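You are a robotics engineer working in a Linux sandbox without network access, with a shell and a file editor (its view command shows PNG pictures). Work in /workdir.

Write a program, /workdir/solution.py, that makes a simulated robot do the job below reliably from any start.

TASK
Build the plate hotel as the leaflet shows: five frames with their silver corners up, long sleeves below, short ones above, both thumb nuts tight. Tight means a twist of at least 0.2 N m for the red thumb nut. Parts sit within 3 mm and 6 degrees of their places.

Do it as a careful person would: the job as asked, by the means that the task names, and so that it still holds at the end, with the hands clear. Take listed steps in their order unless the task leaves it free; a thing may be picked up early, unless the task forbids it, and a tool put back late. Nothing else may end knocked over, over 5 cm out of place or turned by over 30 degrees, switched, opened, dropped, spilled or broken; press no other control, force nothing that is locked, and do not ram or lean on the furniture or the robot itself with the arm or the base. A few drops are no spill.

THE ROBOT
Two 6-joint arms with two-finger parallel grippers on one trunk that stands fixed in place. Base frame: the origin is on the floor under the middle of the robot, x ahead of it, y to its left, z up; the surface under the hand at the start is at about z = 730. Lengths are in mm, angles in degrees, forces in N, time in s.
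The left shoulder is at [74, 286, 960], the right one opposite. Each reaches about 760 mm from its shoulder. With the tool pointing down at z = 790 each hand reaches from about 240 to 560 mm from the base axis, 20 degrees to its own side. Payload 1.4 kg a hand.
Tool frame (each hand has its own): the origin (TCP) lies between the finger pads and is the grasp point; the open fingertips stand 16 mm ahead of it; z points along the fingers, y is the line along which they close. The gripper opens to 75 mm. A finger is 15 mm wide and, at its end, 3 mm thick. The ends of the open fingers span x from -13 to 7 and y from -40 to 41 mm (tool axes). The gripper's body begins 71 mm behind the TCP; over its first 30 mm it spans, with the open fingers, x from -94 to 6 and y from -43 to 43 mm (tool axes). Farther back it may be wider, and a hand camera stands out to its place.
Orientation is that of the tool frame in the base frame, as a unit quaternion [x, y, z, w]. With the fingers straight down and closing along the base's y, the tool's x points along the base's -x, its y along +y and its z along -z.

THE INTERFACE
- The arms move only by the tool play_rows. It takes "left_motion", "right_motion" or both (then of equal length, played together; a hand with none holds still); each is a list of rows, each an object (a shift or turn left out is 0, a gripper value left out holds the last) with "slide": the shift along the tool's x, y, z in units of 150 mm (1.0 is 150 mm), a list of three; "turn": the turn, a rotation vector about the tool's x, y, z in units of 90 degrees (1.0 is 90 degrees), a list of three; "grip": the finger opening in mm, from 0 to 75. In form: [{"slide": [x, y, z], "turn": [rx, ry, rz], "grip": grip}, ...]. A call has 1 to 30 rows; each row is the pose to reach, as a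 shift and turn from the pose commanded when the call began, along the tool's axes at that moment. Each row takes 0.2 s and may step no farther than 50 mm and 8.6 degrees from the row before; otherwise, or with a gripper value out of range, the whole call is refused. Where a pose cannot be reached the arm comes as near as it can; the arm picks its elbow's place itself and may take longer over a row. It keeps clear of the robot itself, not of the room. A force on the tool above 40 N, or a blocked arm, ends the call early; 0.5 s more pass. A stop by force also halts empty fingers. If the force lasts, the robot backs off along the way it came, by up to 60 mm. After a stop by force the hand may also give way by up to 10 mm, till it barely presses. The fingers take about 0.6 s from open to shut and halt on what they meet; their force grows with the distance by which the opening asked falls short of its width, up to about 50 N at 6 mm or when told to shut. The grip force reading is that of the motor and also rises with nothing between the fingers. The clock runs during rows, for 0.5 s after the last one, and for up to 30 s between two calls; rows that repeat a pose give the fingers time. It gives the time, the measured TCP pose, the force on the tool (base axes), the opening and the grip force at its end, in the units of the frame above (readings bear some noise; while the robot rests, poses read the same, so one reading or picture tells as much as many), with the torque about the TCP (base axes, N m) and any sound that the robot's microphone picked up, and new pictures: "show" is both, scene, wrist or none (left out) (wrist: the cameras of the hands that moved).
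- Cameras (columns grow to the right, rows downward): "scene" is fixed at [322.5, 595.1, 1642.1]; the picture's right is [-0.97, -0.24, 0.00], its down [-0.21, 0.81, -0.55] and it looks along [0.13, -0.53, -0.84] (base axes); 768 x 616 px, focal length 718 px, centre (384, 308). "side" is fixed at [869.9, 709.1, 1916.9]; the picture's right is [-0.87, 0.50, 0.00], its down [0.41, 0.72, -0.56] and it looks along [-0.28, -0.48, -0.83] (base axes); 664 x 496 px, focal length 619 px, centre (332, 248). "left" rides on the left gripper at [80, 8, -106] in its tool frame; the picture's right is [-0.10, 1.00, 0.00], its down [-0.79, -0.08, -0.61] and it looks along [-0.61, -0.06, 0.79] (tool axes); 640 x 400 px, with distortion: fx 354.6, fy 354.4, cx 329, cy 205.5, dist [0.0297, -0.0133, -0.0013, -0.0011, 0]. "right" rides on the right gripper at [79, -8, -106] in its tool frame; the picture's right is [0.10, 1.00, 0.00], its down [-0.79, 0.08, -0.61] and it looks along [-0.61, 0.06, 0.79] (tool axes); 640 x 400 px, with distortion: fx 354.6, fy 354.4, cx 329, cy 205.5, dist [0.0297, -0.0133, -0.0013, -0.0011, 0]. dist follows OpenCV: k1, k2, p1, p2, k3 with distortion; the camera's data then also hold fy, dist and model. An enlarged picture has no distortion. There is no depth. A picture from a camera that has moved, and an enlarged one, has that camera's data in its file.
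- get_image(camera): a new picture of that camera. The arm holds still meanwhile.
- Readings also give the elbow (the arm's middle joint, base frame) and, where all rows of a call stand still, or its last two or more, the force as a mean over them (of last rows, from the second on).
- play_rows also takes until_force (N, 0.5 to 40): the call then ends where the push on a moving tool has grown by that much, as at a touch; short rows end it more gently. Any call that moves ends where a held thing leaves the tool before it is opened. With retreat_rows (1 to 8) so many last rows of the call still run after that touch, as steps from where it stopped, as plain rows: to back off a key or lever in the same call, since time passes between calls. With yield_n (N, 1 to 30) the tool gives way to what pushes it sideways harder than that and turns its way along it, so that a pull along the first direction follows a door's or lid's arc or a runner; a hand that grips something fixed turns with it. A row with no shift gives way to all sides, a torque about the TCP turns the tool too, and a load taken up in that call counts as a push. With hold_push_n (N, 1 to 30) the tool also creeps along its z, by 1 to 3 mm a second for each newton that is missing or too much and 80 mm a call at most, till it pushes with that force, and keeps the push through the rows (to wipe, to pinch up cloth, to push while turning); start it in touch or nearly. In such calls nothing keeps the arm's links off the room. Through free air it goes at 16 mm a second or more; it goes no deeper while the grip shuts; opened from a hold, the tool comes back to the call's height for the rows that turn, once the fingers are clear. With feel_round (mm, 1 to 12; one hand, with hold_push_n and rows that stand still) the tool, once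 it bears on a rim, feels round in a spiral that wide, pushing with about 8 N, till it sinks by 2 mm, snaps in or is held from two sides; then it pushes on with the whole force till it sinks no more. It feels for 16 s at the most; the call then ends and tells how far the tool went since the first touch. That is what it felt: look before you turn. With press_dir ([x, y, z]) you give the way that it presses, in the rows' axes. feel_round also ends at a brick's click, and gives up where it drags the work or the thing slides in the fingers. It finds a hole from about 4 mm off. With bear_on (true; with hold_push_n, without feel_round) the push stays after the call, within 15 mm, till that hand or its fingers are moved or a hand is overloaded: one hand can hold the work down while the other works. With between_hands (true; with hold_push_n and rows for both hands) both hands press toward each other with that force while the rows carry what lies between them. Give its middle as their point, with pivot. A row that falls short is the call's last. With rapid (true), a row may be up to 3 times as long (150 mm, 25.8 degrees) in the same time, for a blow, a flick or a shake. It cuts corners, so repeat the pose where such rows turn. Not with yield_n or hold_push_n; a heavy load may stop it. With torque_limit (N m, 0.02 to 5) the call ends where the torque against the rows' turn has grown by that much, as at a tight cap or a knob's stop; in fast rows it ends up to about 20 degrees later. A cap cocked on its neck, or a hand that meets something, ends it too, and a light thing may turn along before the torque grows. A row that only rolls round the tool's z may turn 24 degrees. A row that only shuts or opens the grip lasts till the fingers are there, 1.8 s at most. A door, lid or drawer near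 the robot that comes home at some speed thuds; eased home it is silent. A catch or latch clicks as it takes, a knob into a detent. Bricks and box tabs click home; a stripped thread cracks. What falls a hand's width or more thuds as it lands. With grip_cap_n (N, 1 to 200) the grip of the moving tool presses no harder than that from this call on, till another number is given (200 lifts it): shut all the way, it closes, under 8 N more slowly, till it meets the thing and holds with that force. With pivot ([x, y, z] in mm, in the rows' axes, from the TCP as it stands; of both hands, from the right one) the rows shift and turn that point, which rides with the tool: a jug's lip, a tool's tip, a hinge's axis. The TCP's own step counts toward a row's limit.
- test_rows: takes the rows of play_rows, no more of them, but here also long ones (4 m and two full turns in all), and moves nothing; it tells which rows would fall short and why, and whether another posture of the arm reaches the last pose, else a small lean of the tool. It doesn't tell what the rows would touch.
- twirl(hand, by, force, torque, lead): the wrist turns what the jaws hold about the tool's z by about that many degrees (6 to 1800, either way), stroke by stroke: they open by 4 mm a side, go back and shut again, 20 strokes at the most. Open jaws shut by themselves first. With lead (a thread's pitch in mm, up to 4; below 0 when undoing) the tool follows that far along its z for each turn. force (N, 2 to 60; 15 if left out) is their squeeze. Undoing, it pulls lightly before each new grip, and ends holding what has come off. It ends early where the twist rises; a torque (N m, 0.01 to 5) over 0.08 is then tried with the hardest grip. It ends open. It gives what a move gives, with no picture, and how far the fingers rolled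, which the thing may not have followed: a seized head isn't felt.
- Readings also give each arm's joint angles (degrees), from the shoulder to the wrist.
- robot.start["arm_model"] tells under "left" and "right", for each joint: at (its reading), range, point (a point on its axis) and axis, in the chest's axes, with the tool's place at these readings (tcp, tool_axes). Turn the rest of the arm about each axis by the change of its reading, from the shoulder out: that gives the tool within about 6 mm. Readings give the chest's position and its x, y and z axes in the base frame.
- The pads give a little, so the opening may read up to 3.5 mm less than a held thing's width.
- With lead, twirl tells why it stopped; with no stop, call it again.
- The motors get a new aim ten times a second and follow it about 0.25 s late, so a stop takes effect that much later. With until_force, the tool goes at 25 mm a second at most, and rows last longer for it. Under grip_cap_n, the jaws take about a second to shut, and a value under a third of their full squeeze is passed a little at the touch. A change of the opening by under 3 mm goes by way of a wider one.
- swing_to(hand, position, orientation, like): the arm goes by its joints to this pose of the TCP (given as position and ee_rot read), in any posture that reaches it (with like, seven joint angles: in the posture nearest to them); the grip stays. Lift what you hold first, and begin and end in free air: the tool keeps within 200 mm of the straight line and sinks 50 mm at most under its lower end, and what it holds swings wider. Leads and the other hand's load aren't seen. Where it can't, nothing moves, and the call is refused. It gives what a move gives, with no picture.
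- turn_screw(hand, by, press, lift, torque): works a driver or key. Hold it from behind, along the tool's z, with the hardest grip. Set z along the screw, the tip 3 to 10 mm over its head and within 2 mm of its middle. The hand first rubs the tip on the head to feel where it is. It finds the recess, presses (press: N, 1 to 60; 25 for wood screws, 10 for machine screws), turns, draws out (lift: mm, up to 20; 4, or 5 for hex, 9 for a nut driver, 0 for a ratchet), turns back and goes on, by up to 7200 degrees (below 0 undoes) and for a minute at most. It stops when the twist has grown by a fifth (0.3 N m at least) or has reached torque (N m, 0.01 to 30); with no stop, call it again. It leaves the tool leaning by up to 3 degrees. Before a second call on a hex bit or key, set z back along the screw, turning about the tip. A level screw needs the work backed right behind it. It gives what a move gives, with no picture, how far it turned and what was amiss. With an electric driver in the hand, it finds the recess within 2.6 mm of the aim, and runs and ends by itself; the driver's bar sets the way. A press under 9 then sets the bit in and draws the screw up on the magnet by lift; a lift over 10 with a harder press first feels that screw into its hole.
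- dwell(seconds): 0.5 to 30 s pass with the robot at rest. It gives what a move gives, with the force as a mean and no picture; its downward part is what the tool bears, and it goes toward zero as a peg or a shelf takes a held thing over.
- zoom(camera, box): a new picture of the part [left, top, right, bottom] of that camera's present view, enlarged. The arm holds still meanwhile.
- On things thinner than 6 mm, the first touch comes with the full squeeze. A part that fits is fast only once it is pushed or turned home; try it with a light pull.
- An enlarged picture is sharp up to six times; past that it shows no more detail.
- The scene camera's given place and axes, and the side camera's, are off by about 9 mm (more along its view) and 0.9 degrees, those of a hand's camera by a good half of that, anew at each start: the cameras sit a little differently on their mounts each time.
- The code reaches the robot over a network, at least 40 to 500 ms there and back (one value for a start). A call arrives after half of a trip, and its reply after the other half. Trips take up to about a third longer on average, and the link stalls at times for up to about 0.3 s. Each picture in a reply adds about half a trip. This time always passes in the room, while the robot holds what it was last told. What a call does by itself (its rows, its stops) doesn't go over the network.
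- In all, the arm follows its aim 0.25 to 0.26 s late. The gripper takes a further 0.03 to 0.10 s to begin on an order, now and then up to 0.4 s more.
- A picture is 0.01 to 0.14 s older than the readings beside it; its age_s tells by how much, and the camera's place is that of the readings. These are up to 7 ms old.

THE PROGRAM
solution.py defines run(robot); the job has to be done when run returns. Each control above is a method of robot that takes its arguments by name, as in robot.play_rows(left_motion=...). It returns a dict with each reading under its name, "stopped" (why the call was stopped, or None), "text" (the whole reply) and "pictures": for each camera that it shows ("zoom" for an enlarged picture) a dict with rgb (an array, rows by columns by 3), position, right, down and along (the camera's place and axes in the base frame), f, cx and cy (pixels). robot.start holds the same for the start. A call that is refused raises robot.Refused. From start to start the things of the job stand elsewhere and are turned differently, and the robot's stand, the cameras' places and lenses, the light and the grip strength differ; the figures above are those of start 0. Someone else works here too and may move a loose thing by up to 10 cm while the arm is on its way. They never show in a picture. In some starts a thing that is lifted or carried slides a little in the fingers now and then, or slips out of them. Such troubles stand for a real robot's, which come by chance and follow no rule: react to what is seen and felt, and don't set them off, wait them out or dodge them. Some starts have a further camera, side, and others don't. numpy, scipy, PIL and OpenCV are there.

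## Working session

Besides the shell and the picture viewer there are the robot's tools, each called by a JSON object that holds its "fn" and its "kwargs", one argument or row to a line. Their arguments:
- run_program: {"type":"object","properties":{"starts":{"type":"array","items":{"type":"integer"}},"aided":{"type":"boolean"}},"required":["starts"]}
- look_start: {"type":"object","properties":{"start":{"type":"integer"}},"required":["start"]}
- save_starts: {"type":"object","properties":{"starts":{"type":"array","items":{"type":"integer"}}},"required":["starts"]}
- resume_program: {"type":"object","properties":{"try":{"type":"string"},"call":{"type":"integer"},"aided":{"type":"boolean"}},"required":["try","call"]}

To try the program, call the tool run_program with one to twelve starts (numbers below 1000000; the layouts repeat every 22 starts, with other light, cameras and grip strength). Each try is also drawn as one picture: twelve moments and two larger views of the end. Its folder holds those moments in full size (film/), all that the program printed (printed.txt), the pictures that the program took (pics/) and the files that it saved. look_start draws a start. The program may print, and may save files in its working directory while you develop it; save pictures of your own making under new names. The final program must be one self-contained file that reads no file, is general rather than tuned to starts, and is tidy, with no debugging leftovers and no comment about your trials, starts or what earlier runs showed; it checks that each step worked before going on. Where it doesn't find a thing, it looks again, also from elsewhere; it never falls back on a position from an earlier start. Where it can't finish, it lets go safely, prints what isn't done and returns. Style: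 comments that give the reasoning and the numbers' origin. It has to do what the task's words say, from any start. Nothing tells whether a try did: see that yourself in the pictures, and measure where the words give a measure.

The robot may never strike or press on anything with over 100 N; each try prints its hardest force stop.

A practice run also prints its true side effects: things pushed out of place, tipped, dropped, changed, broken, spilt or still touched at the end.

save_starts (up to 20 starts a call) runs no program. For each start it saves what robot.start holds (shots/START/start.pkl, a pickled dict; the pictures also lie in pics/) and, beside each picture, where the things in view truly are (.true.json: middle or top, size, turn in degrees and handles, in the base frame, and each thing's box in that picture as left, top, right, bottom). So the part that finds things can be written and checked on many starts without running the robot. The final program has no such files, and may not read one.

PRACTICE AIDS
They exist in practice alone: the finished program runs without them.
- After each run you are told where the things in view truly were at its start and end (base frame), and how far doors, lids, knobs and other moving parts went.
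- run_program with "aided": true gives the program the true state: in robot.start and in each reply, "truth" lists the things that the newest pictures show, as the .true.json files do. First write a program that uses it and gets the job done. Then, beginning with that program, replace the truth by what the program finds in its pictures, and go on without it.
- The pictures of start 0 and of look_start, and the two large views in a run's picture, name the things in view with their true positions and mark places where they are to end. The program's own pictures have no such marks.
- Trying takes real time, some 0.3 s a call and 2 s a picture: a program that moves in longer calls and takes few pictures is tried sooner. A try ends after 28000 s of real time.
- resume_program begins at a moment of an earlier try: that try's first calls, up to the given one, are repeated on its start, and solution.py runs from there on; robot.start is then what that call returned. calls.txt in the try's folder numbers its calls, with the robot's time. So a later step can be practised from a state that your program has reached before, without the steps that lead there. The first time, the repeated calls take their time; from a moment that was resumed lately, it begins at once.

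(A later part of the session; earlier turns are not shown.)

```bash
cd /workdir; cat dev/m3.py
```

```text
# ---------------------------------------------------------------- shapes

def corners(x0, x1, y0, y1, z0, z1):
    return np.array([(x, y, z) for x in (x0, x1) for y in (y0, y1) for z in (z0, z1)], float)


def prism(radius, z0, z1, x=0.):
    a = np.arange(12) * np.pi / 6
    return np.array([(x + radius * np.cos(b), radius * np.sin(b), z) for b in a for z in (z0, z1)])


def box_distance(X, box):
    return norm(np.maximum(np.maximum(box[..., 0] - X, X - box[..., 1]), 0))


def crossing(eye, X, boxes):
    """Where each ray from the eye through a point enters each box, as a share of the way; inf if it misses."""
    t = (boxes - eye[:, None]) / (X - eye + 1e-9)[:, None, :, None]
    enters, leaves = t.min(3).max(2), t.max(3).min(2)
    return np.where((enters < leaves) & (leaves > 0), enters, np.inf)


def contour(X, A, B, eye):
    """Which edge points, between faces of normals A and B, lie on the outline seen from the eye.

    Gives them with their tangents, turned so that the outside is to the same hand for all."""
    ray = X - eye
    a, b = (A * ray).sum(1), (B * ray).sum(1)
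    along = np.cross(A, B) * np.sign(a)[:, None]
    top = (A[:, 2] > .9) & (a < 0) | (B[:, 2] > .9) & (b < 0)
    return a * b < 0, along, top


def flanks(eye, x, radius, heights):
    """Outline of the side of an upright cylinder at (x, 0)."""
    spread = np.arccos(min(1., radius / np.hypot(eye[0] - x, eye[1])))
    sides = np.repeat([-1, 1], len(heights))
    a = np.arctan2(eye[1], eye[0] - x) + sides * spread
    X = np.c_[x + radius * np.cos(a), radius * np.sin(a), np.tile(heights, 2)]
    return X, -sides[:, None] * UP, sides != 0


class Slab:
    """A part made of boxes.  The `trim` boxes are of steel: they hide outline but have none."""

    def __init__(self, colour, boxes, trim, margin):
        self.colour, self.height = colour, boxes[0][5]
        self.boxes = np.sort(np.reshape(boxes + trim, (-1, 3, 2)), 2).astype(float)
        self.bounds = np.stack([self.boxes[..., 0].min(0), self.boxes[..., 1].max(0)], -1)
        self.hulls = [corners(*b) for b in boxes + trim]
        self.trim = np.arange(len(self.boxes)) >= len(boxes)
        edges = []
        for box in self.boxes[~self.trim]:
            for k in np.flatnonzero(np.ptp(box, axis=1) >= 15):
                i, j = (k + 1) % 3, (k + 2) % 3
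                for t in np.linspace(box[k, 0] + margin, box[k, 1] - margin, int(np.ptp(box[k]) / 4)):
                    for a, b in np.ndindex(2, 2):
                        e = np.zeros((3, 3))
                        e[0, [k, i, j]], e[1, i], e[2, j] = (t, box[i, a], box[j, b]), 2 * a - 1, 2 * b - 1
                        edges.append(e)
        self.edges = np.transpose(edges, (1, 0, 2))

    def distance(self, X):
        return box_distance(X[..., None, :], self.boxes).min(-1)

    def outline(self, eye):
        seen, along, top = contour(*self.edges, eye)
        X, along, top = self.edges[0][seen], along[seen], top[seen]
        out = np.cross(along, X - eye)
        out /= norm(out)[:, None]
        beside, beyond, within = (np.isfinite(crossing(eye, X + k * out, self.boxes)) for k in (.3, 2, -1.5))
        free = ~(beside | beyond | within & self.trim).any(1)
        return X[free], along[free], top[free]


class Barrel:
    """A turned part that stands on its origin, as tiers of (radius, foot, top), the widest first."""

    def __init__(self, colour, *tiers):
        self.colour, self.tiers, (self.radius, _, self.height) = colour, tiers, tiers[0]
        self.hulls = [prism(*tier) for tier in tiers]
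        self.bounds = np.array([[-self.radius, self.radius]] * 2 + [[0, self.height]])
        self.boxes = self.bounds[None] * [[.9], [.9], [1]]

    def distance(self, X):
        return np.hypot(np.maximum(norm(X[..., :2]) - self.radius, 0), box_distance(X[..., 2:], self.bounds[2:]))

    def outline(self, eye):
        ring, pieces = about(2, np.arange(36) * 10 * DEG)[:, :, 0], []
        for tier in self.tiers:
            radius, foot, top = tier
            X = np.r_[ring * radius + foot * UP, ring * radius + top * UP]
            seen, *rim = contour(X, np.r_[ring, ring], np.repeat([-UP, UP], 36, 0), eye)
            sides = flanks(eye, 0, radius, np.arange(foot + 2, top - 1, 2.))
            piece = [np.r_[a[seen], b] for a, b in zip([X] + rim, sides)]
            for other in set(self.tiers) - {tier}:
                ray = piece[0] - eye
                nearest = -(ray[:, :2] @ eye[:2]) / (ray[:, :2] ** 2).sum(1)
                t = np.clip(nearest, *np.sort((np.array(other[1:])[:, None] - eye[2]) / ray[:, 2], 0))
                piece = [a[norm(eye[:2] + t[:, None] * ray[:, :2]) > other[0] + .3] for a in piece]
            pieces.append(piece)
        return [np.concatenate(a) for a in zip(*pieces)]


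class Rod:
    """The bare length of one of the base's rods."""

    def __init__(self, x, foot):
        self.x, self.heights = x, np.arange(ROD_TOP - 3, foot + 1, -1.)

    def outline(self, eye):
        return flanks(eye, self.x, ROD_RADIUS, self.heights)


class Fingers:
    """The fingers at an opening: their outline in the hand's own camera, in the tool frame."""
    colour = 'dark'
    # Straight stretches of one finger's outline, y counted from its pad.
    LINES = np.array([[(5.1, 3.3, 13), (5.1, 6.8, -6.3)], [(5.1, 8.9, -13.8), (5.4, 22.2, -46.2)],
                      [(-49.7, 2.1, -32.2), (-13, -.12, 9)], [(-4.3, -.2, 15.7), (1.4, .2, 17)],
                      [(4.2, 1.2, 17.3), (4.5, 1.7, 17.3)]])

    def __init__(self, opening):
        self.opening = opening

    def outline(self, eye):
        X = np.concatenate([np.linspace(a, b, n) for (a, b), n in zip(self.LINES, (10, 16, 16, 4, 2))])
        along = np.repeat(self.LINES[:, 1] - self.LINES[:, 0], (10, 16, 16, 4, 2), 0)
        X, along = X + [0, self.opening / 2, 0], along / norm(along)[:, None]
        return np.r_[X, X * [1, -1, 1]], np.r_[along, along * [-1, 1, -1]], np.ones(2 * len(X), bool)


def hand_hulls(side, opening):
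    """Convex pieces of a hand in its tool frame: fingers, body, wrist, camera stalk, camera."""
    levels = [corners(-9, 6, 0, 3, 17, 17), corners(-31, 6, 0, 7.7, -10, -10),
              corners(-68, 6, 1, 25, -52, -52), corners(-88, 6, 1, 25, -71, -71)]
    finger = [np.r_[a[::2], b[::2]] + [0, opening / 2, 0] for a, b in zip(levels, levels[1:])]
    y = 9 * SIGN[side]
    return finger + [h * [1, -1, 1] for h in finger] + [
        corners(-6, 6, -45, 45, -71, -55), corners(-94, 6, -45, 45, -101, -71), prism(36, -200, -101, -44),
        corners(-10, 85, y - 7, y + 7, -129, -115), corners(75, 108, y - 15, y + 15, -139, -105)]


# Sizes of the kit in mm, as measured in close pictures.  The rods and a frame's holes are SPAN
# to either side of the middle.  The white peg plate is fixed to the table and no part of the job.
SPAN, ROD_RADIUS, ROD_TOP = 84., 4., 214.
BOTH = (-1, 1)
SHAPES = {
    'base': Slab('dark', [(-102, 102, -52, 52, 0, 14)],
                 [(s * SPAN - 4, s * SPAN + 4, -4, 4, 14, ROD_TOP) for s in BOTH], 8),
    'frame': Slab('dark', [b for s in BOTH for b in ((-68, 68, 31 * s, 47 * s, 6, 12), (52 * s, 68 * s, -47, 47, 6, 12),
                                                     (68 * s, 99 * s, -15.5, 15.5, 0, 12))],
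                  [b for s in BOTH for u in BOTH for b in ((54 * s, 68 * s, 44 * u, 47 * u, 12, 18),
                                                           (65 * s, 68 * s, 33 * u, 47 * u, 12, 18))], 3.5),
    'plate': Slab('white', [(-99, 99, -44, 44, 5.8, 6)],
                  [(x - 3, x + 3, 23 * s, 29 * s, 6, 16) for x in (-81, -27, 27, 81) for s in BOTH], 8),
    'long': Barrel('blue', (9., 0., 40.)), 'short': Barrel('yellow', (9., 0., 24.)),
    'nut': Barrel('red', (13.6, 5., 16.), (8.25, 0., 5.))}
# The robot's own trunk, a table-like plate behind the work.
TRUNK = np.array([[-100., 175.], [-430., 430.], [810., 895.]])


# ---------------------------------------------------------------- pictures

# Mixes of red, green and blue in which a part of the named colour is darker than all around it.
MIXES = {'dark': (1 / 3, 1 / 3, 1 / 3), 'white': (-.6, -.6, -.6), 'blue': (1, 0, -.55), 'yellow': (-.32, -.32, 1),
         'red': (-.55, 1, 0), 'steel': np.eye(3)}


def sample(image, uv):
    """The image at any array of pixel places."""
    shape = uv.shape[:-1]
    rows = np.resize(uv.astype(np.float32), (int(np.prod(shape)) // 1024 + 1, 1024, 2))
    values = cv2.remap(image, rows, None, cv2.INTER_LINEAR, borderMode=cv2.BORDER_REPLICATE)
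    return values.reshape((-1,) + image.shape[2:])[:int(np.prod(shape))].reshape(shape + image.shape[2:])


class View:
    def __init__(self, camera, picture):
        self.camera, self.rgb, self.dist = camera, picture['rgb'], picture.get('dist')
        self.f = np.array([picture['f'], picture.get('fy', picture['f'])])
        self.c = np.array([picture['cx'], picture['cy']]) - .5
        self.size = np.array(self.rgb.shape[1::-1])
        axes = np.array([picture['right'], picture['down'], picture['along']]).T
        self.given = pose(picture['position'], Rotation.from_matrix(axes).as_matrix())
        self.mixes = {}

    def mix(self, colour):
        if colour not in self.mixes:
            self.mixes[colour] = cv2.GaussianBlur(np.float32(self.rgb) @ np.float32(MIXES[colour]), (0, 0), .7)
        return self.mixes[colour]

    def bend(self, u):
        if self.dist is None:
            return u
        k1, k2, p1, p2, _ = self.dist
        x, y = u[..., 0], u[..., 1]
        r = np.minimum(x * x + y * y, 2)
        g = 1 + k1 * r + k2 * r * r
        return np.stack([x * g + 2 * p1 * x * y + p2 * (r + 2 * x * x),
                         y * g + p1 * (r + 2 * y * y) + 2 * p2 * x * y], -1)

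    def px(self, X):
        """Pixels of points in the camera's frame."""
        return self.bend(X[..., :2] / np.maximum(X[..., 2:], 5)) * self.f + self.c

    def ray(self, uv):
        u = (np.asarray(uv, float) - self.c) / self.f
        return np.append(2 * u - self.bend(u), 1)

    def inside(self, uv, border=4):
        return ((uv > border) & (uv < self.size - border)).all(-1)

    def grain(self, T):
        """How many pixels an edge of a part at T is unsure by: half a pixel of blur, 0.08 mm of shape."""
        return .5 + .08 * self.f[0] / norm(T[:3, 3])

    def depths(self, hulls):
        """Rough depth picture of convex pieces given in the camera's frame, each grown by two pixels."""
        depth = np.full(self.rgb.shape[:2], np.inf, np.float32)
        for hull in sorted((h for h in hulls if h[:, 2].mean() > 20), key=lambda h: -h[:, 2].mean()):
            outline = cv2.convexHull(np.clip(self.px(hull), -3e4, 3e4).round().astype(np.int32))
            cv2.fillConvexPoly(depth, outline, float(hull[:, 2].min()))
        return cv2.erode(depth, np.ones((5, 5), np.uint8))


class Trace:
    """The visible outline of a shape at pose T in the camera's frame, and how it moves with T."""

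    def __init__(self, view, shape, T, hidden):
        X, along, top = shape.outline(inv(T)[:3, 3])
        Y = apply(T, X)
        uv = view.px(Y)
        keep = view.inside(uv) & (Y[:, 2] > 20)
        keep[keep] = ~hidden(Y[keep])
        self.share, self.X, self.uv, self.top = keep.sum() / max(1, len(keep)), X[keep], uv[keep], top[keep]
        d = view.px(apply(T, self.X + .2 * along[keep])) - self.uv
        self.normal = d[:, ::-1] * [1, -1] / (norm(d)[:, None] + 1e-9)
        steps = np.diag([.1] * 3 + [1e-3] * 3)
        self.flow = np.stack([(view.px(apply(T @ twist(e), self.X)) - self.uv) / e.sum() for e in steps], -1)
        self.J = np.einsum('nk,nkj->nj', self.normal, self.flow)


def rough_fit(view, shape, trace, S):
    """Grid search along the three ways in which the outline is least sure; S is the pose's covariance."""
    L = np.linalg.cholesky(S)
    pick = np.linspace(0, len(trace.X) - 1, min(len(trace.X), 90)).astype(int)
    flow = trace.flow[pick] @ L
    power, modes = np.linalg.eigh(np.einsum('nki,nkj->ij', flow, flow) / len(pick))
    sigma, modes = np.sqrt(power[-3:]), modes[:, -3:]
    if sigma[-1] < 1.5:
        return np.zeros(6), 4.
    step = max(2., sigma[-1] / 6)
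    axes = [np.arange(-n, n + 1) * step / s for s, n in zip(sigma, 3.2 * sigma // step)]
    grid = np.stack(np.meshgrid(*axes), -1).reshape(-1, 3)
    grid = grid[norm(grid) < 3.3]
    image = view.mix(shape.colour)
    image = np.log(image + 30) if shape.colour == 'dark' else image / 60
    slope = np.dstack(np.gradient(cv2.GaussianBlur(image, (0, 0), .8 * step))[::-1]) * step
    found = sample(slope, trace.uv[pick] + np.einsum('nkj,gj->gnk', flow @ modes, grid))
    score = np.clip((found * trace.normal[pick]).sum(-1), -.1, .2).mean(1) - .001 * norm(grid) ** 2
    return L @ modes @ grid[score.argmax()], 2.5 * step


def edge_offsets(view, shape, trace, reach, shaded):
    """How far outward of each outline point the picture's edge lies, and its strength."""
    s = np.arange(-reach - 1, reach + 1.01, .5)
    level = sample(view.mix(shape.colour), trace.uv[:, None] + s[:, None] * trace.normal[:, None])
    merit = slope = level[:, 2:] - level[:, :-2]
    if shape.colour == 'dark':
        # Where a part meets the table its shadow smears the edge outward; the relative slope is truer.
        slope = np.where(shaded[:, None], slope * 80 / (10 + level[:, 1:-1]), slope)
        merit = slope / (30 + level[:, :-2])
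    i = (merit * np.exp(-.5 * (s[1:-1] / (reach + 1)) ** 2))[:, 1:-1].argmax(1) + 1
    row = np.arange(len(i))
    for _ in range(2):
        i = np.clip(i + (slope[row, i + 1] > slope[row, i]) - (slope[row, i - 1] > slope[row, i]), 1, len(s) - 4)
    a, b, c = slope[row, i - 1], slope[row, i], slope[row, i + 1]
    return s[1:-1][i] + .5 * np.clip(.5 * (a - c) / np.minimum(a - 2 * b + c, -1e-3), -1, 1), b


class Fit:
    """A shape fitted to a picture's edges, from pose T with covariance S.

    It holds the pose found, the information H and pull g that the edges alone give about it,
    the share of the outline that is in sight, and how much of that met an edge (good)."""

    def __init__(self, view, shape, T, S, hidden, resting):
        trace = Trace(view, shape, T, hidden)
        self.good, self.share = 0., trace.share
        if len(trace.X) < 12:
            return
        jump, reach = rough_fit(view, shape, trace, S)
        self.T, bloom, grain = T @ twist(jump), 0., view.grain(T)
        # The last unknown is by how many pixels blur and glare shift all edges outward.
        prior = np.diag([0.] * 6 + [1 / .3 ** 2])
        prior[:6, :6] = np.linalg.inv(S)
        for reach in np.geomspace(reach, 2.5 * grain + 1, 5):
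            trace = Trace(view, shape, self.T, hidden)
            if len(trace.X) < 12:
                return
            shaded = ~trace.top & resting
            offset, strength = edge_offsets(view, shape, trace, reach, shaded)
            J, step = np.c_[trace.J, np.ones(len(offset))], np.zeros(7)
            trust = (strength > 4) * np.where(shaded, .15, 1) / grain ** 2
            away = np.r_[untwist(inv(T) @ self.T), bloom]
            for width in (.4, .25, .18):
                miss = offset - bloom - J @ step
                w = trust / (1 + (miss / (reach * width)) ** 2)
                H = J.T @ (w[:, None] * J)
                step = np.linalg.solve(H + prior, J.T @ (w * (offset - bloom)) - prior @ away)
            miss = offset - bloom - J @ step
            self.T, bloom = self.T @ twist(step[:6]), bloom + step[6]
        # Neighbouring edge points err alike, so four count as one.
        self.H = (H[:6, :6] - np.outer(H[6, :6], H[6, :6]) / (H[6, 6] + prior[6, 6])) / 4
        self.g = J[:, :6].T @ (w * miss) / 4
        met = (strength > 4) & (abs(miss) < 1.6 * grain)
        self.met, self.trace = met, trace  # DEV
        if met.sum() >= 12:
            # Black before black shows no edge, and so speaks neither for nor against the fit.
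            inner, outer = (sample(view.mix(shape.colour), trace.uv + k * (1.5 + 2 * grain) * trace.normal) for k in BOTH)
            mute = np.maximum(inner, outer) < .65 * np.median(inner[met]) + .35 * np.median(outer[met])
            self.good = met.sum() / (len(met) - .75 * (mute & ~met).sum() * (shape.colour == 'dark'))


class RodFit:
    """The like for a rod.  Steel may be lighter or darker than what lies behind it, so the rod is
    found as the straight line along which short pieces show two sharp edges, its width apart."""

    def __init__(self, view, shape, T, S, hidden, resting):
        trace = Trace(view, shape, T, hidden)
        self.good, self.share, self.T = 0., trace.share, T
        if len(trace.X) < 12:
            return
        side = np.sign(trace.normal @ trace.normal[0])
        J, z = trace.J * side[:, None], trace.X[:, 2]
        reach = 3.5 * np.sqrt(np.einsum('ni,ij,nj->n', J, S, J).max()) + 2
        s = np.arange(-reach, reach, .25)
        level = sample(view.mix('steel'), trace.uv[:, None] + s[:, None] * (trace.normal * side[:, None])[:, None])
        slope, piece = np.gradient(level, .25, axis=1), (ROD_TOP - 3 - z) // 8
        pieces = [[(piece == k) & (side == u) for u in BOTH] for k in np.unique(piece)]
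        pieces = [p for p in pieces if min(map(np.sum, p)) >= 4]
        if not pieces:
            return
        edges = np.sqrt([[norm(slope[m].mean(0)) for m in p] for p in pieces])
        rows = np.array([J[a | b].mean(0) for a, b in pieces])
        # The line may slant only as far as the rod's lean is in doubt.
        slant = 3 * np.sqrt((rows[-1] - rows[0]) @ S @ (rows[-1] - rows[0])) + .01
        t = np.array([z[a | b].mean() for a, b in pieces])
        t = (t - t.mean()) / max(np.ptp(t), 1)
        lines = s[:, None, None] + np.linspace(-slant, slant, 21)[:, None] * t
        met = np.array([[np.interp(lines[..., k], s, e, 0, 0) for e in pair] for k, pair in enumerate(edges)])
        score = np.minimum(met, 5).mean((0, 1)) + .2 * met.mean((0, 1)) - .4 * (s[:, None] / reach) ** 2
        i, j = np.unravel_index(score.argmax(), score.shape)
        rival = score[abs(s - s[i]) > 3 * view.grain(T) + 1].max(initial=0)
        self.good = (met[..., i, j].min(1) > 1.5).mean() * (score[i, j] > 1.12 * rival)
        w = 1 / view.grain(T) ** 2 * min(1, 4 / len(rows))
        self.H, self.g = w * rows.T @ rows, w * rows.T @ lines[i, j]
        trace.uv = trace.uv + np.interp(-z, -np.array([z[a | b].mean() for a, b in pieces]), lines[i, j])[:, None] * trace.normal * side[:, None]; self.trace, self.met, self.rod = trace, np.ones(len(z), bool), (score[i, j], rival, lines[i, j])  # DEV


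# ---------------------------------------------------------------- what is where

class Part:
    """A thing on the table.  Its pose is `rest` with the filter's twist, relative to its holder:
    a hand's side, the base that it is stacked on, or None for the room."""

    def __init__(self, kind):
        self.kind, self.shape, self.votes = kind, SHAPES.get(kind), 1
        self.rest, self.holder = np.eye(4), None


def adjoint(T):
    """Turns a twist in the frame T into one in the outer frame."""
    R = T[:3, :3]
    return np.block([[R, np.cross(T[:3, 3], R.T).T], [0 * R, R]])


# No fit is trusted beyond FLOOR.  STRAY is what the arm model misses at a joint, SAG how far a link bends per N m.
FLOOR = np.array([.12] * 3 + [.06 * DEG] * 3)
STRAY = np.array([.08, .08, .1, .12, .12, .12]) * DEG
SAG = np.array([0, 0, .5]) * DEG


class Belief:
    """One Kalman filter over the errors of arms and cameras and the poses of all parts."""

    def __init__(self, arms):
        self.arms, self.parts, self.slots = arms, [], {}
        self.x, self.P = np.zeros(0), np.zeros((0, 0))
        self.mounts, self.postures = {}, {}
        # The cameras' errors are those that the robot's description names.
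        for camera in ('scene', 'side'):
            self.renew(camera, [7, 7, 15] + [.7 * DEG] * 3)
        for side in SIGN:
            self.renew(side, [3.5, 3.5, 7] + [.5 * DEG] * 3)
            self.renew((side, 'zero'), [1.5 * DEG] * 6)
            self.renew((side, 'sag'), [.15 * DEG, .25 * DEG, .4 * DEG])
            self.renew((side, 'lash'), [.04 * DEG] * 6)
            self.renew((side, 'stray'), STRAY)

    def renew(self, key, sigma):
        """Start a block of the state afresh, at zero with these standard deviations."""
        if key not in self.slots:
            self.slots[key] = np.arange(len(sigma)) + len(self.x)
            self.x, self.P = np.pad(self.x, (0, len(sigma))), np.pad(self.P, (0, len(sigma)))
        i = self.slots[key]
        self.x[i], self.P[i], self.P[:, i] = 0, 0, 0
        self.P[i, i] = np.square(sigma)

    def doubt(self, part, across, up=0., yaw=0., tilt=0.):
        """Covariance in the part's own axes of a pose that is unsure by so many mm and degrees."""
        R = np.kron(np.eye(2), self.where(part)[:3, :3])
        return R.T @ np.diag(np.square([across, across, up, tilt * DEG, tilt * DEG, yaw * DEG])) @ R

    def loosen(self, part, *doubt):
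        self.P[np.ix_(self.slots[part], self.slots[part])] += self.doubt(part, *doubt)

    def put(self, part, T, doubt, holder=None):
        part.rest, part.holder = inv(self.where(holder)) @ T, holder
        self.renew(part, np.zeros(6))
        self.loosen(part, *doubt)
        if part not in self.parts:
            self.parts.append(part)

    def loose(self, *kinds):
        return [p for p in self.parts if p.holder is None and p.kind in kinds]

    def fade(self, side):
        """Let what the arm model misses fade as the posture changes."""
        q, i = self.arms[side].q, self.slots[side, 'stray']
        keep = np.exp(-norm(q - self.postures.get(side, q)) / (30 * DEG))
        self.postures[side] = q
        self.x[i] *= keep
        self.P[i] *= keep
        self.P[:, i] *= keep
        self.P[i, i] += (1 - keep ** 2) * STRAY ** 2

    def slack(self, side, q):
        """True joint angles less the read ones."""
        zero, sag, lash, stray = (self.x[self.slots[side, k]] for k in ('zero', 'sag', 'lash', 'stray'))
        arm = self.arms[side]
        return zero + stray + (lash - LASH) * arm.way + np.r_[0, SAG + sag, 0, 0] * arm.torques(q)

    def joints(self, side):
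        return self.arms[side].q + self.slack(side, self.arms[side].q)

    def where(self, thing):
        """True pose of a part, of a hand (given by its side) or of the camera that took a view."""
        if thing is None:
            return np.eye(4)
        if thing in SIGN:
            return fk(thing, self.joints(thing))
        if isinstance(thing, View):
            given = self.where(thing.camera) @ self.mounts[thing.camera] if thing.camera in SIGN else thing.given
            return given @ twist(self.x[self.slots[thing.camera]])
        own = twist(self.x[self.slots[thing]]) if thing in self.slots else np.eye(4)
        return self.where(thing.holder) @ thing.rest @ own

    def sway(self, thing):
        """How that pose moves with the state, as twists in the room."""
        J = np.zeros((6, len(self.x)))
        if thing in SIGN:
            arm = self.arms[thing]
            places, axes = chain(thing, self.joints(thing))[1:]
            screws = np.c_[np.cross(places, axes), axes].T
            J[:, self.slots[thing, 'zero']] = J[:, self.slots[thing, 'stray']] = screws
            J[:, self.slots[thing, 'lash']] = screws * arm.way
            J[:, self.slots[thing, 'sag']] = (screws * arm.torques(arm.q))[:, 1:4]
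        elif isinstance(thing, View):
            J = self.sway(thing.camera if thing.camera in SIGN else None)
            J[:, self.slots[thing.camera]] = adjoint(self.where(thing))
        elif thing is not None:
            J = self.sway(thing.holder)
            if thing in self.slots:
                J[:, self.slots[thing]] = adjoint(self.where(thing))
        return J

    def relation(self, view, part):
        """A part's pose in a view's camera, and how it moves with the state."""
        T = self.where(part)
        return inv(self.where(view)) @ T, adjoint(inv(T)) @ (self.sway(part) - self.sway(view))

    def depths(self, view, parts):
        """Depth picture of these parts and of the robot."""
        hulls = [apply(T, h) for p in parts for T in [self.where(p)] for h in p.shape.hulls]
        hulls.append(corners(*TRUNK.ravel()))
        for side, arm in self.arms.items():
            T, joints, axes = chain(side, self.joints(side))
            hulls += [apply(T, h) for h in hand_hulls(side, arm.opening)[:8 if side == view.camera else None]]
            if side != view.camera:
                joints[5] -= 70 * axes[4]
                hulls += [np.concatenate([p + corners(*[-36, 36] * 3) for p in joints[i:i + 2]]) for i in range(1, 5)]
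        back = inv(self.where(view))
        return view.depths([apply(back, h) for h in hulls])

    def cover(self, view, but):
        """Gives a test of which points in the camera's frame are hidden by the robot or by other parts."""
        depth, eye = self.depths(view, []), self.where(view)
        others = [(inv(self.where(p)) @ eye, p.shape.boxes + [[-.7, .7], [-.7, .7], [0, 0]]) for p in self.parts if p is not but]

        def hidden(Y):
            out = depth[tuple(view.px(Y).round().astype(int).T[::-1])] < Y[:, 2]
            for T, boxes in others:
                out |= crossing(T[:3, 3], apply(T, Y), boxes).min(1) < 1 - 2 / Y[:, 2]
            return out
        return hidden

    def measure(self, view, part, shape, hidden, least, search=None):
        """Fit a shape at a part's pose; a good fit updates the state.  Gives the fit.

        `search` is the pose's covariance to search with, where that isn't the filter's."""
        for side in {view.camera, part.holder} & set(SIGN):
            self.fade(side)
        T, J = self.relation(view, part)
        floor = (FLOOR * (6 if part.kind == 'plate' else 1)) ** 2
        S = (J @ self.P @ J.T if search is None else search) + np.diag(floor)
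        fit = (RodFit if isinstance(shape, Rod) else Fit)(view, shape, T, S, hidden, part.holder not in SIGN)
        fit.taken = fit.good >= least
        FITS.append((part, fit))  # DEV
        if fit.taken:
            damp = np.linalg.inv(np.eye(6) + fit.H * floor)
            H, g, prior = damp @ fit.H, damp @ fit.g, self.x
            for _ in range(2):
                T, J = self.relation(view, part)
                gain = self.P @ J.T @ np.linalg.inv(np.eye(6) + H @ J @ self.P @ J.T)
                self.x = prior + gain @ (g - H @ (untwist(inv(fit.T) @ T) - J @ (self.x - prior)))
            self.P = self.P - gain @ (H @ J @ self.P)
            self.P = (self.P + self.P.T) / 2
        return fit

    def see(self, view, part, least=.6, search=None):
        return self.measure(view, part, part.shape, self.cover(view, part), least, search)

    def see_rod(self, view, base, end, foot):
        """Measure the rod at one end of the base, as far as it stands bare above `foot`."""
        return self.measure(view, base, Rod(end * SPAN, foot), self.cover(view, base), .5)

    def see_fingers(self, view):
        """The fingers' shape is known, so their outline tells where the camera sits on the hand."""
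        fingers = Part('fingers')
        fingers.holder = view.camera
        return self.measure(view, fingers, Fingers(self.arms[view.camera].opening), lambda Y: Y[:, 2] < 0, .6)
```

```bash
cd /workdir; cat dev/m4.py dev/m5.py dev/m5a.py
```

```text
class Rig:
    """The robot with what is believed of it: moves to true poses and takes pictures."""

    def __init__(self, robot):
        self.robot = robot
        self.arms = {side: Arm(side, robot.start) for side in SIGN}
        self.belief = Belief(self.arms)
        self.note(robot.start)

    def note(self, reply):
        self.reply = reply
        for side, arm in self.arms.items():
            arm.read(reply)
        views = {name: View(name, picture) for name, picture in reply['pictures'].items()}
        for side in set(views) & set(SIGN):
            self.belief.mounts[side].append(untwist(inv(self.arms[side].read_pose) @ views[side].given))
        return views

    def swing(self, side, T):
        """Go to a pose as read.  This is the one move after which the command is known for certain."""
        arm, before = self.arms[side], self.arms[side].q
        self.note(self.robot.swing_to(hand=side, position=T[:3, 3].tolist(),
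                                      orientation=Rotation.from_matrix(T[:3, :3]).as_quat().tolist()))
        arm.command = ik(side, T)[0]
        arm.way = np.sign(arm.command - before)

    def send(self, tracks, grip=None, **options):
        """Play tracks of joint commands; grip is an opening for all hands that take part."""
        n = max(map(len, tracks.values()))
        tracks = {side: list(t) + [t[-1]] * (n - len(t)) for side, t in tracks.items()}
        tracks = subdivided(tracks, {s: self.arms[s].command for s in tracks}, 3 if options.get('rapid') else 1)
        grip = {} if grip is None else {'grip': float(grip)}
        for i in range(0, len(next(iter(tracks.values()))), 30):
            rows = {s + '_motion': rows_for(s, self.arms[s].command, t[i:i + 30], grip) for s, t in tracks.items()}
            self.note(self.robot.play_rows(**rows, **options))
            for side, track in tracks.items():
                self.arms[side].command = track[i:i + 30][-1]
            LOG.append(dict(tag=TAG[0], t=self.reply['t'], stopped=self.reply['stopped'], **{s: dict(q=a.q, cmd=a.command, way=a.way, lead=a.lead(a.q), open=a.opening, F=self.reply[s+'_ft_force'], M=self.reply[s+'_wrist_torque']) for s, a in self.arms.items()}))  # DEV
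            if self.reply['stopped']:
                print('STOP', self.reply['stopped'])  # DEV
                return False
        return True

    def follow(self, paths, grip=None, free=True, hold=1, **options):
        """Lead arms along paths of true joint angles.  In free air what is left over teaches the bias."""
        tracks = {}
        for side, path in paths.items():
            arm = self.arms[side]
            path = [q - self.belief.slack(side, q) for q in path]
            tracks[side] = arm.commands(path + path[-1:] * hold)
        done = self.send(tracks, grip, **options)
        for side in paths if free and done else ():
            arm = self.arms[side]
            miss = (arm.lag() - arm.way * FRICTION) * arm.moved
            arm.bias = arm.bias + np.where(abs(miss) > .6 * DEG, .7, .35) * miss
        return done

    def line(self, side, T, stride=35., start=None):
        """True joint angles along the straight way to T, slowing toward its end."""
        A = self.belief.hand(side) if start is None else start
        d = untwist(inv(A) @ T)
        n = int(max(norm(d[:3]), norm(d[3:]) / DEG * 5.5) / stride + 1.7)
        t = np.arange(1, n + 1) / n
        return list(ik(side, np.array([A @ twist(d * k) for k in np.minimum(1, t * (n + .6) / n - .6 * (t == 1) / n)]))[0])

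    def go(self, side, T, stride=35., **options):
        return self.follow({side: self.line(side, T, stride)}, **options)

    def grip(self, side, opening, **options):
        self.send({side: [self.arms[side].command]}, opening, **options)
        return self.arms[side].opening

    def nudge(self, side, step, rows=1):
        """Turn some joints a little.  The others get a command in the middle of their friction, and so stay."""
        arm, way = self.arms[side], np.sign(step)
        first = arm.q + arm.lead(arm.q) + way * (FRICTION + 2 * LASH * (way != arm.way))
        arm.way = np.where(way != 0, way, arm.way)
        return self.send({side: [first + step * (k + 1) / rows for k in range(rows)]})

    def trim(self, side, goal, points, tolerance, tries=4, weights=(1, 1, .4)):
        """Bring points of the tool to where they lie at the goal pose.

        Each joint that moves errs by about 0.15 degrees, so the fewest and lightest joints do it."""
        arm = self.arms[side]
        for attempt in range(tries + 1):
            T = self.belief.hand(side)
            here = apply(T, points)
            miss = (apply(goal, points) - here) * weights
            turn = T[:3, :3] @ untwist(inv(T) @ goal)[3:]
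            print('   trim', (miss / weights).ravel(), turn / DEG)  # DEV
            if norm(miss).max() < tolerance or attempt == tries:
                return norm(miss).max()
            places, axes = chain(side, arm.q)[1:]
            A = np.concatenate([(np.cross(axes, p - places) * weights).T for p in here] + [30 * axes.T])
            b, options = np.r_[miss.ravel(), 30 * turn], []
            for used in np.array(list(np.ndindex((2,) * 6)))[1:]:
                step = used * np.linalg.solve((A * used).T @ (A * used) + 15 ** 2 * np.eye(6), (A * used).T @ b)
                risk = norm(A.T) * used * np.where(np.sign(step) == arm.way, .14, .2) * DEG
                options.append((norm(A @ step - b) ** 2 + risk @ risk, step))
            TAG[0] = 'trim%d %.2f' % (attempt, norm(miss).max())  # DEV
            step, before = min(options, key=lambda o: o[0])[1], arm.q
            self.nudge(side, step)
            print('      step', step / DEG, 'got', (arm.q - before) / DEG)  # DEV

    def sink(self, side, depth, rows=3):
        """Lower a hand by its shoulder alone: at the height of the rod tips that is straight down."""
        places, axes = chain(side, self.arms[side].q)[1:]
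        lever = np.cross(axes[1], self.belief.hand(side)[:3, 3] - places[1])[2]
        return self.nudge(side, np.eye(6)[1] * -depth / lever, rows)

    def look(self, camera):
        reply = self.robot.get_image(camera=camera)
        self.reply['truth'] = reply.get('truth')  # DEV
        view = View(camera, reply['pictures'][camera])
        if camera in SIGN:
            self.sync(view)
        return view

    def sync(self, view):
        """A hand camera's data tell the arm's pose more finely, and more lately, than the readings."""
        self.arms[view.camera].q = ik(view.camera, view.given @ inv(self.belief.mount(view.camera, 0 * self.belief.x)))[0]

    def zoom(self, view, points, margin):
        """Enlarge the part of a view that shows these points of the room, with a margin in mm."""
        X = apply(inv(self.belief.eye(view)), points)
        uv, pad = view.px(X), margin * view.f[0] / X[:, 2].min()
        half = np.clip(((np.ptp(uv, axis=0) / 2 + pad) / view.size).max(), 1 / 12, .5) * view.size
        middle = np.clip((uv.min(0) + uv.max(0)) / 2, half, view.size - half)
        box = [int(v) for v in np.r_[middle - half, middle + half]]
        near = View(view.camera, self.robot.zoom(camera=view.camera, box=box)['pictures']['zoom'])
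        if view.camera in SIGN:
            self.sync(near)
        return near


# ---------------------------------------------------------------- finding things

CELL = 3.5
GROUND = np.stack(np.meshgrid(np.arange(170, 920, CELL), np.arange(-640, 600, CELL), TABLE + 7, indexing='ij'), -1)[:, :, 0]
# The peg plate lies across the table, right in front of the robot.
PLATE_AREA = (GROUND[..., 0] > 230) & (GROUND[..., 0] < 560) & (abs(GROUND[..., 1]) < 180)


@lru_cache(None)
def stencils(kind):
    """Yaws, and for each a flat part from above: weights that sum to 1 where it is dark, to -1 next to that."""
    shape, steps = SHAPES[kind], np.arange(-38, 39) * CELL
    X = np.stack(np.meshgrid(steps, steps, shape.height, indexing='ij'), -1)[:, :, 0]
    yaws, out = np.arange(84, 97, 2) * DEG if kind == 'plate' else np.arange(24) * np.pi / 24, []
    for yaw in yaws:
        d = shape.distance(X @ about(2, yaw))
        dark, light = d == 0, (d > 3) & (d < 18)
        if kind == 'plate':
            dark = (d > 0) & (d < CELL)
            light = (d < 14) & ~dark
        out.append(np.float32(dark / dark.sum() - light / light.sum()))
    return yaws, out


def flat_guesses(view, eye, hidden, kind):
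    """Poses at which the picture, laid onto the table, looks like a flat part of this kind."""
    X = apply(inv(eye), GROUND)
    uv = view.px(X)
    known = view.inside(uv) & (X[..., 2] > 50) & (sample(np.float32(hidden), uv) == 0)
    if known.sum() < 500:
        return []
    level = sample(view.mix('dark'), uv)
    level = np.uint8(np.where(known, level, np.percentile(level[known], 60)))
    if kind == 'plate':
        # It is hardly lighter than the table, but a thin dark seam runs round it.
        like = np.clip(cv2.morphologyEx(level, cv2.MORPH_BLACKHAT, np.ones((5, 5))) / (level + 1.) / .1, 0, 1)
    else:
        table = cv2.blur(cv2.dilate(cv2.medianBlur(level, 7), np.ones((41, 41))), (41, 41))
        like = np.clip((.75 - level / (table + 1.)) / .25, 0, 1) - .5
    yaws, masks = stencils(kind)
    scores = np.array([cv2.filter2D(np.float32(like * known), -1, mask) for mask in masks])
    best = scores.max(0)
    likely = (best > .25) & PLATE_AREA if kind == 'plate' else best > .55
    peaks = sorted(np.argwhere(likely & (best == cv2.dilate(best, np.ones((17, 17))))), key=lambda p: -best[tuple(p)])
    return [flat(*GROUND[i, j, :2], yaws[scores[:, i, j].argmax()]) for i, j in peaks[:6]]


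def blobs(view, colour):
    """Convex outlines of the patches of a colour; the picture's median counts as white."""
    rgb = view.mix('steel') + 10
    r, g, b = np.log(rgb / np.median(rgb[::4, ::4], (0, 1))).transpose(2, 0, 1)
    mask = {'blue': (b - r > .35) & (b - g > .17), 'yellow': (g - b > .27) & (r - g < .7 * (g - b)) & (r - g > .03),
            'red': (r - g > .35) & (g - b < .3)}[colour]
    patches = cv2.findContours(np.uint8(mask), cv2.RETR_EXTERNAL, cv2.CHAIN_APPROX_NONE)[0]
    return [np.float32(cv2.convexHull(p)[:, 0]) for p in patches if cv2.contourArea(p) > 25]


def barrel_guesses(view, eye, hidden, kind, floor):
    """Poses, standing or lying, that explain the patches of a small part's colour."""
    shape, found = SHAPES[kind], []
    turns = np.r_[[np.eye(3)], about(2, np.arange(12) * np.pi / 12) @ about(1, np.pi / 2)]
    for blob in blobs(view, shape.colour):
        moments = cv2.moments(blob)
        middle = np.array([moments['m10'], moments['m01']]) / moments['m00']
        ray, options = eye[:3, :3] @ view.ray(middle), []
        if ray[2] > -.2 or hidden[int(middle[1]), int(middle[0])] or not view.inside(blob, 2).all():
            continue
        for R in turns:
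            rise = shape.height / 2 if R[2, 2] > .5 else shape.radius
            at = lambda z: eye[:3, 3] + ray * (z + rise - eye[2, 3]) / ray[2]
            T = pose(at(floor(at(TABLE + 3))) - shape.height / 2 * R[:, 2], R)
            drawn = cv2.convexHull(np.float32(view.px(apply(inv(eye) @ T, np.concatenate(shape.hulls)))))
            common = cv2.intersectConvexConvex(drawn, blob)[0]
            # Most parts stand, so standing wins a near tie.
            options.append((common / (cv2.contourArea(drawn) + moments['m00'] - common) + .03 * R[2, 2], T))
        overlap, T = max(options, key=lambda o: o[0])
        if overlap > .6:
            found.append(T)
    return found


KIT = {'base': 1, 'frame': 5, 'long': 4, 'short': 4, 'nut': 2}


class World(Belief):
    """The belief, kept in step with what pictures show: parts turn up, move and vanish."""

    def middle(self, part):
        return apply(self.where(part), [0, 0, part.shape.height / 2])

    def room(self):
        """The peg plate's place, by which the table and all around it are known; None till it is found."""
        plates = self.loose('plate')
        return flat(*self.where(plates[0])[:2, 3], wrap(yaw_of(self.where(plates[0])) + np.pi / 2, np.pi)) if plates else None

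    def on_table(self, p, margin=0.):
        """The table as measured from the peg plate, less the corner in which the leaflet stands."""
        x, y, _ = np.moveaxis(apply(inv(self.room()), p), -1, 0)
        return (x > margin - 125) & (abs(y) < 490 - margin) & (x < np.where(y > -130 - margin, 335, 500) - margin)

    def floor(self, p):
        """Height of what lies under a point: the table, or the top of a flat thing."""
        return max([TABLE] + [TABLE + part.shape.height for part in self.loose('plate', 'base')
                              if (abs(apply(inv(self.where(part)), p)[:2]) < part.shape.bounds[:2, 1]).all()])

    def survey(self, view):
        """Measure all parts in a view, and look for new ones.  Gives the parts that it showed."""
        eye, seen = self.where(view), []
        # Large near parts go first: they set the camera's pose right for the small ones.
        for part in sorted(self.parts, key=lambda p: (p.shape.colour != 'dark', norm(self.middle(p) - eye[:3, 3]))):
            if part.holder is None or part.holder in SIGN:
                fit = self.see(view, part)
                if fit.taken:
                    seen.append(part)
                    part.votes = min(part.votes + 1, 2)
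                elif fit.share > .6 and seen and part.holder is None:
                    part.votes -= 1
        for kind in ('plate', *KIT):
            if kind not in ('plate', 'base') or not any(p in seen or p.votes == 2 for p in self.loose(kind)):
                seen += self.discover(view, kind, seen)
        self.parts = [p for p in self.parts if p.votes > 0]
        return seen

    def discover(self, view, kind, seen):
        """Add the parts of a kind that a view shows besides those seen; each replaces what was thought to be there."""
        eye, found = self.where(view), []
        known = [p for p in self.parts if p.kind != 'plate' and (p in seen or p.holder is not None)]
        hidden = np.isfinite(self.depths(view, [p for p in known if p.shape.colour == SHAPES[kind].colour]))
        small = isinstance(SHAPES[kind], Barrel)
        for T in barrel_guesses(view, eye, hidden, kind, self.floor) if small else flat_guesses(view, eye, hidden, kind):
            if self.room() is not None and not self.on_table(T[:3, 3], -10):
                continue
            part, parts = Part(kind), self.parts
            size = 20 if small else 70
            self.parts = [p for p in parts if p in known or p in found or p.kind == 'plate' != kind or p.kind == 'base' != kind
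                          or not (p.kind == kind and kind in ('plate', 'base') or norm(self.middle(p) - T[:3, 3]) < size and
                                  isinstance(p.shape, Barrel) == small)]
            self.put(part, T, (40, 1.5 if small else .1, 10, 1.5 if small else .05))
            fit = self.see(view, part, .72, self.doubt(part, 4, 1, 4, 1))
            if fit.taken:
                found.append(part)
                if kind in ('plate', 'base'):
                    break
            else:
                self.parts = parts
        return found


def beads(a, b, n, r0, r1=None):
    return np.c_[np.linspace(a, b, n), np.linspace(r0, r1 or r0, n)]


def hand_balls(side, opening):
    """Balls (x, y, z, radius) in the tool frame that cover a hand: fingers, body, motor, camera."""
    finger = np.concatenate([beads((6 - r, y, z), (x + r, y, z), n, r) for z, x, y, r, n in (
        (14.5, -10, 1.5, 2.5, 4), (9, -14, 2, 3, 4), (3, -20, 2.5, 3.5, 4), (-4, -26, 3.5, 4.5, 4), (-13, -34, 4.5, 6, 4),
        (-24, -43, 7, 8, 4), (-38, -55, 10, 11, 4), (-56, -75, 13, 14, 4))]) + [0, opening / 2, 0, 0]
    y = 9 * SIGN[side]
    return np.concatenate([finger, finger * [1, -1, 1, 1]] + [beads((x, -30, -86), (x, 30, -86), 4, 19) for x in (-9, -32, -56, -79)] + [
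        beads((0, -38, -63), (0, 38, -63), 6, 10), beads((-44, 0, -115), (-44, 0, -175), 3, 37),
        beads((5, y, -122), (70, y, -122), 7, 10), [(92, y, -122, 23)]])


def arm_balls(side, q, opening):
    """Centres of the balls of arm and hand for any array of joint angles, and their radii."""
    T, (places, axes), own = fk(side, q), chain(side, q)[1:], hand_balls(side, opening)
    shoulder, elbow, knuckle, wrist = np.moveaxis(places[..., 1:5, :], -2, 0)
    links = [(shoulder, elbow, 6, 45), (elbow, knuckle, 7, 42), (knuckle, wrist - 60 * axes[..., 4, :], 3, 40)]
    centres = [own[:, :3] @ np.swapaxes(T[..., :3, :3], -1, -2) + T[..., None, :3, 3]]
    centres += [np.linspace(a, b, n, axis=-2) for a, b, n, _ in links]
    return np.concatenate(centres, -2), np.r_[own[:, 3], [r for _, _, n, r in links for _ in range(n)]]
```

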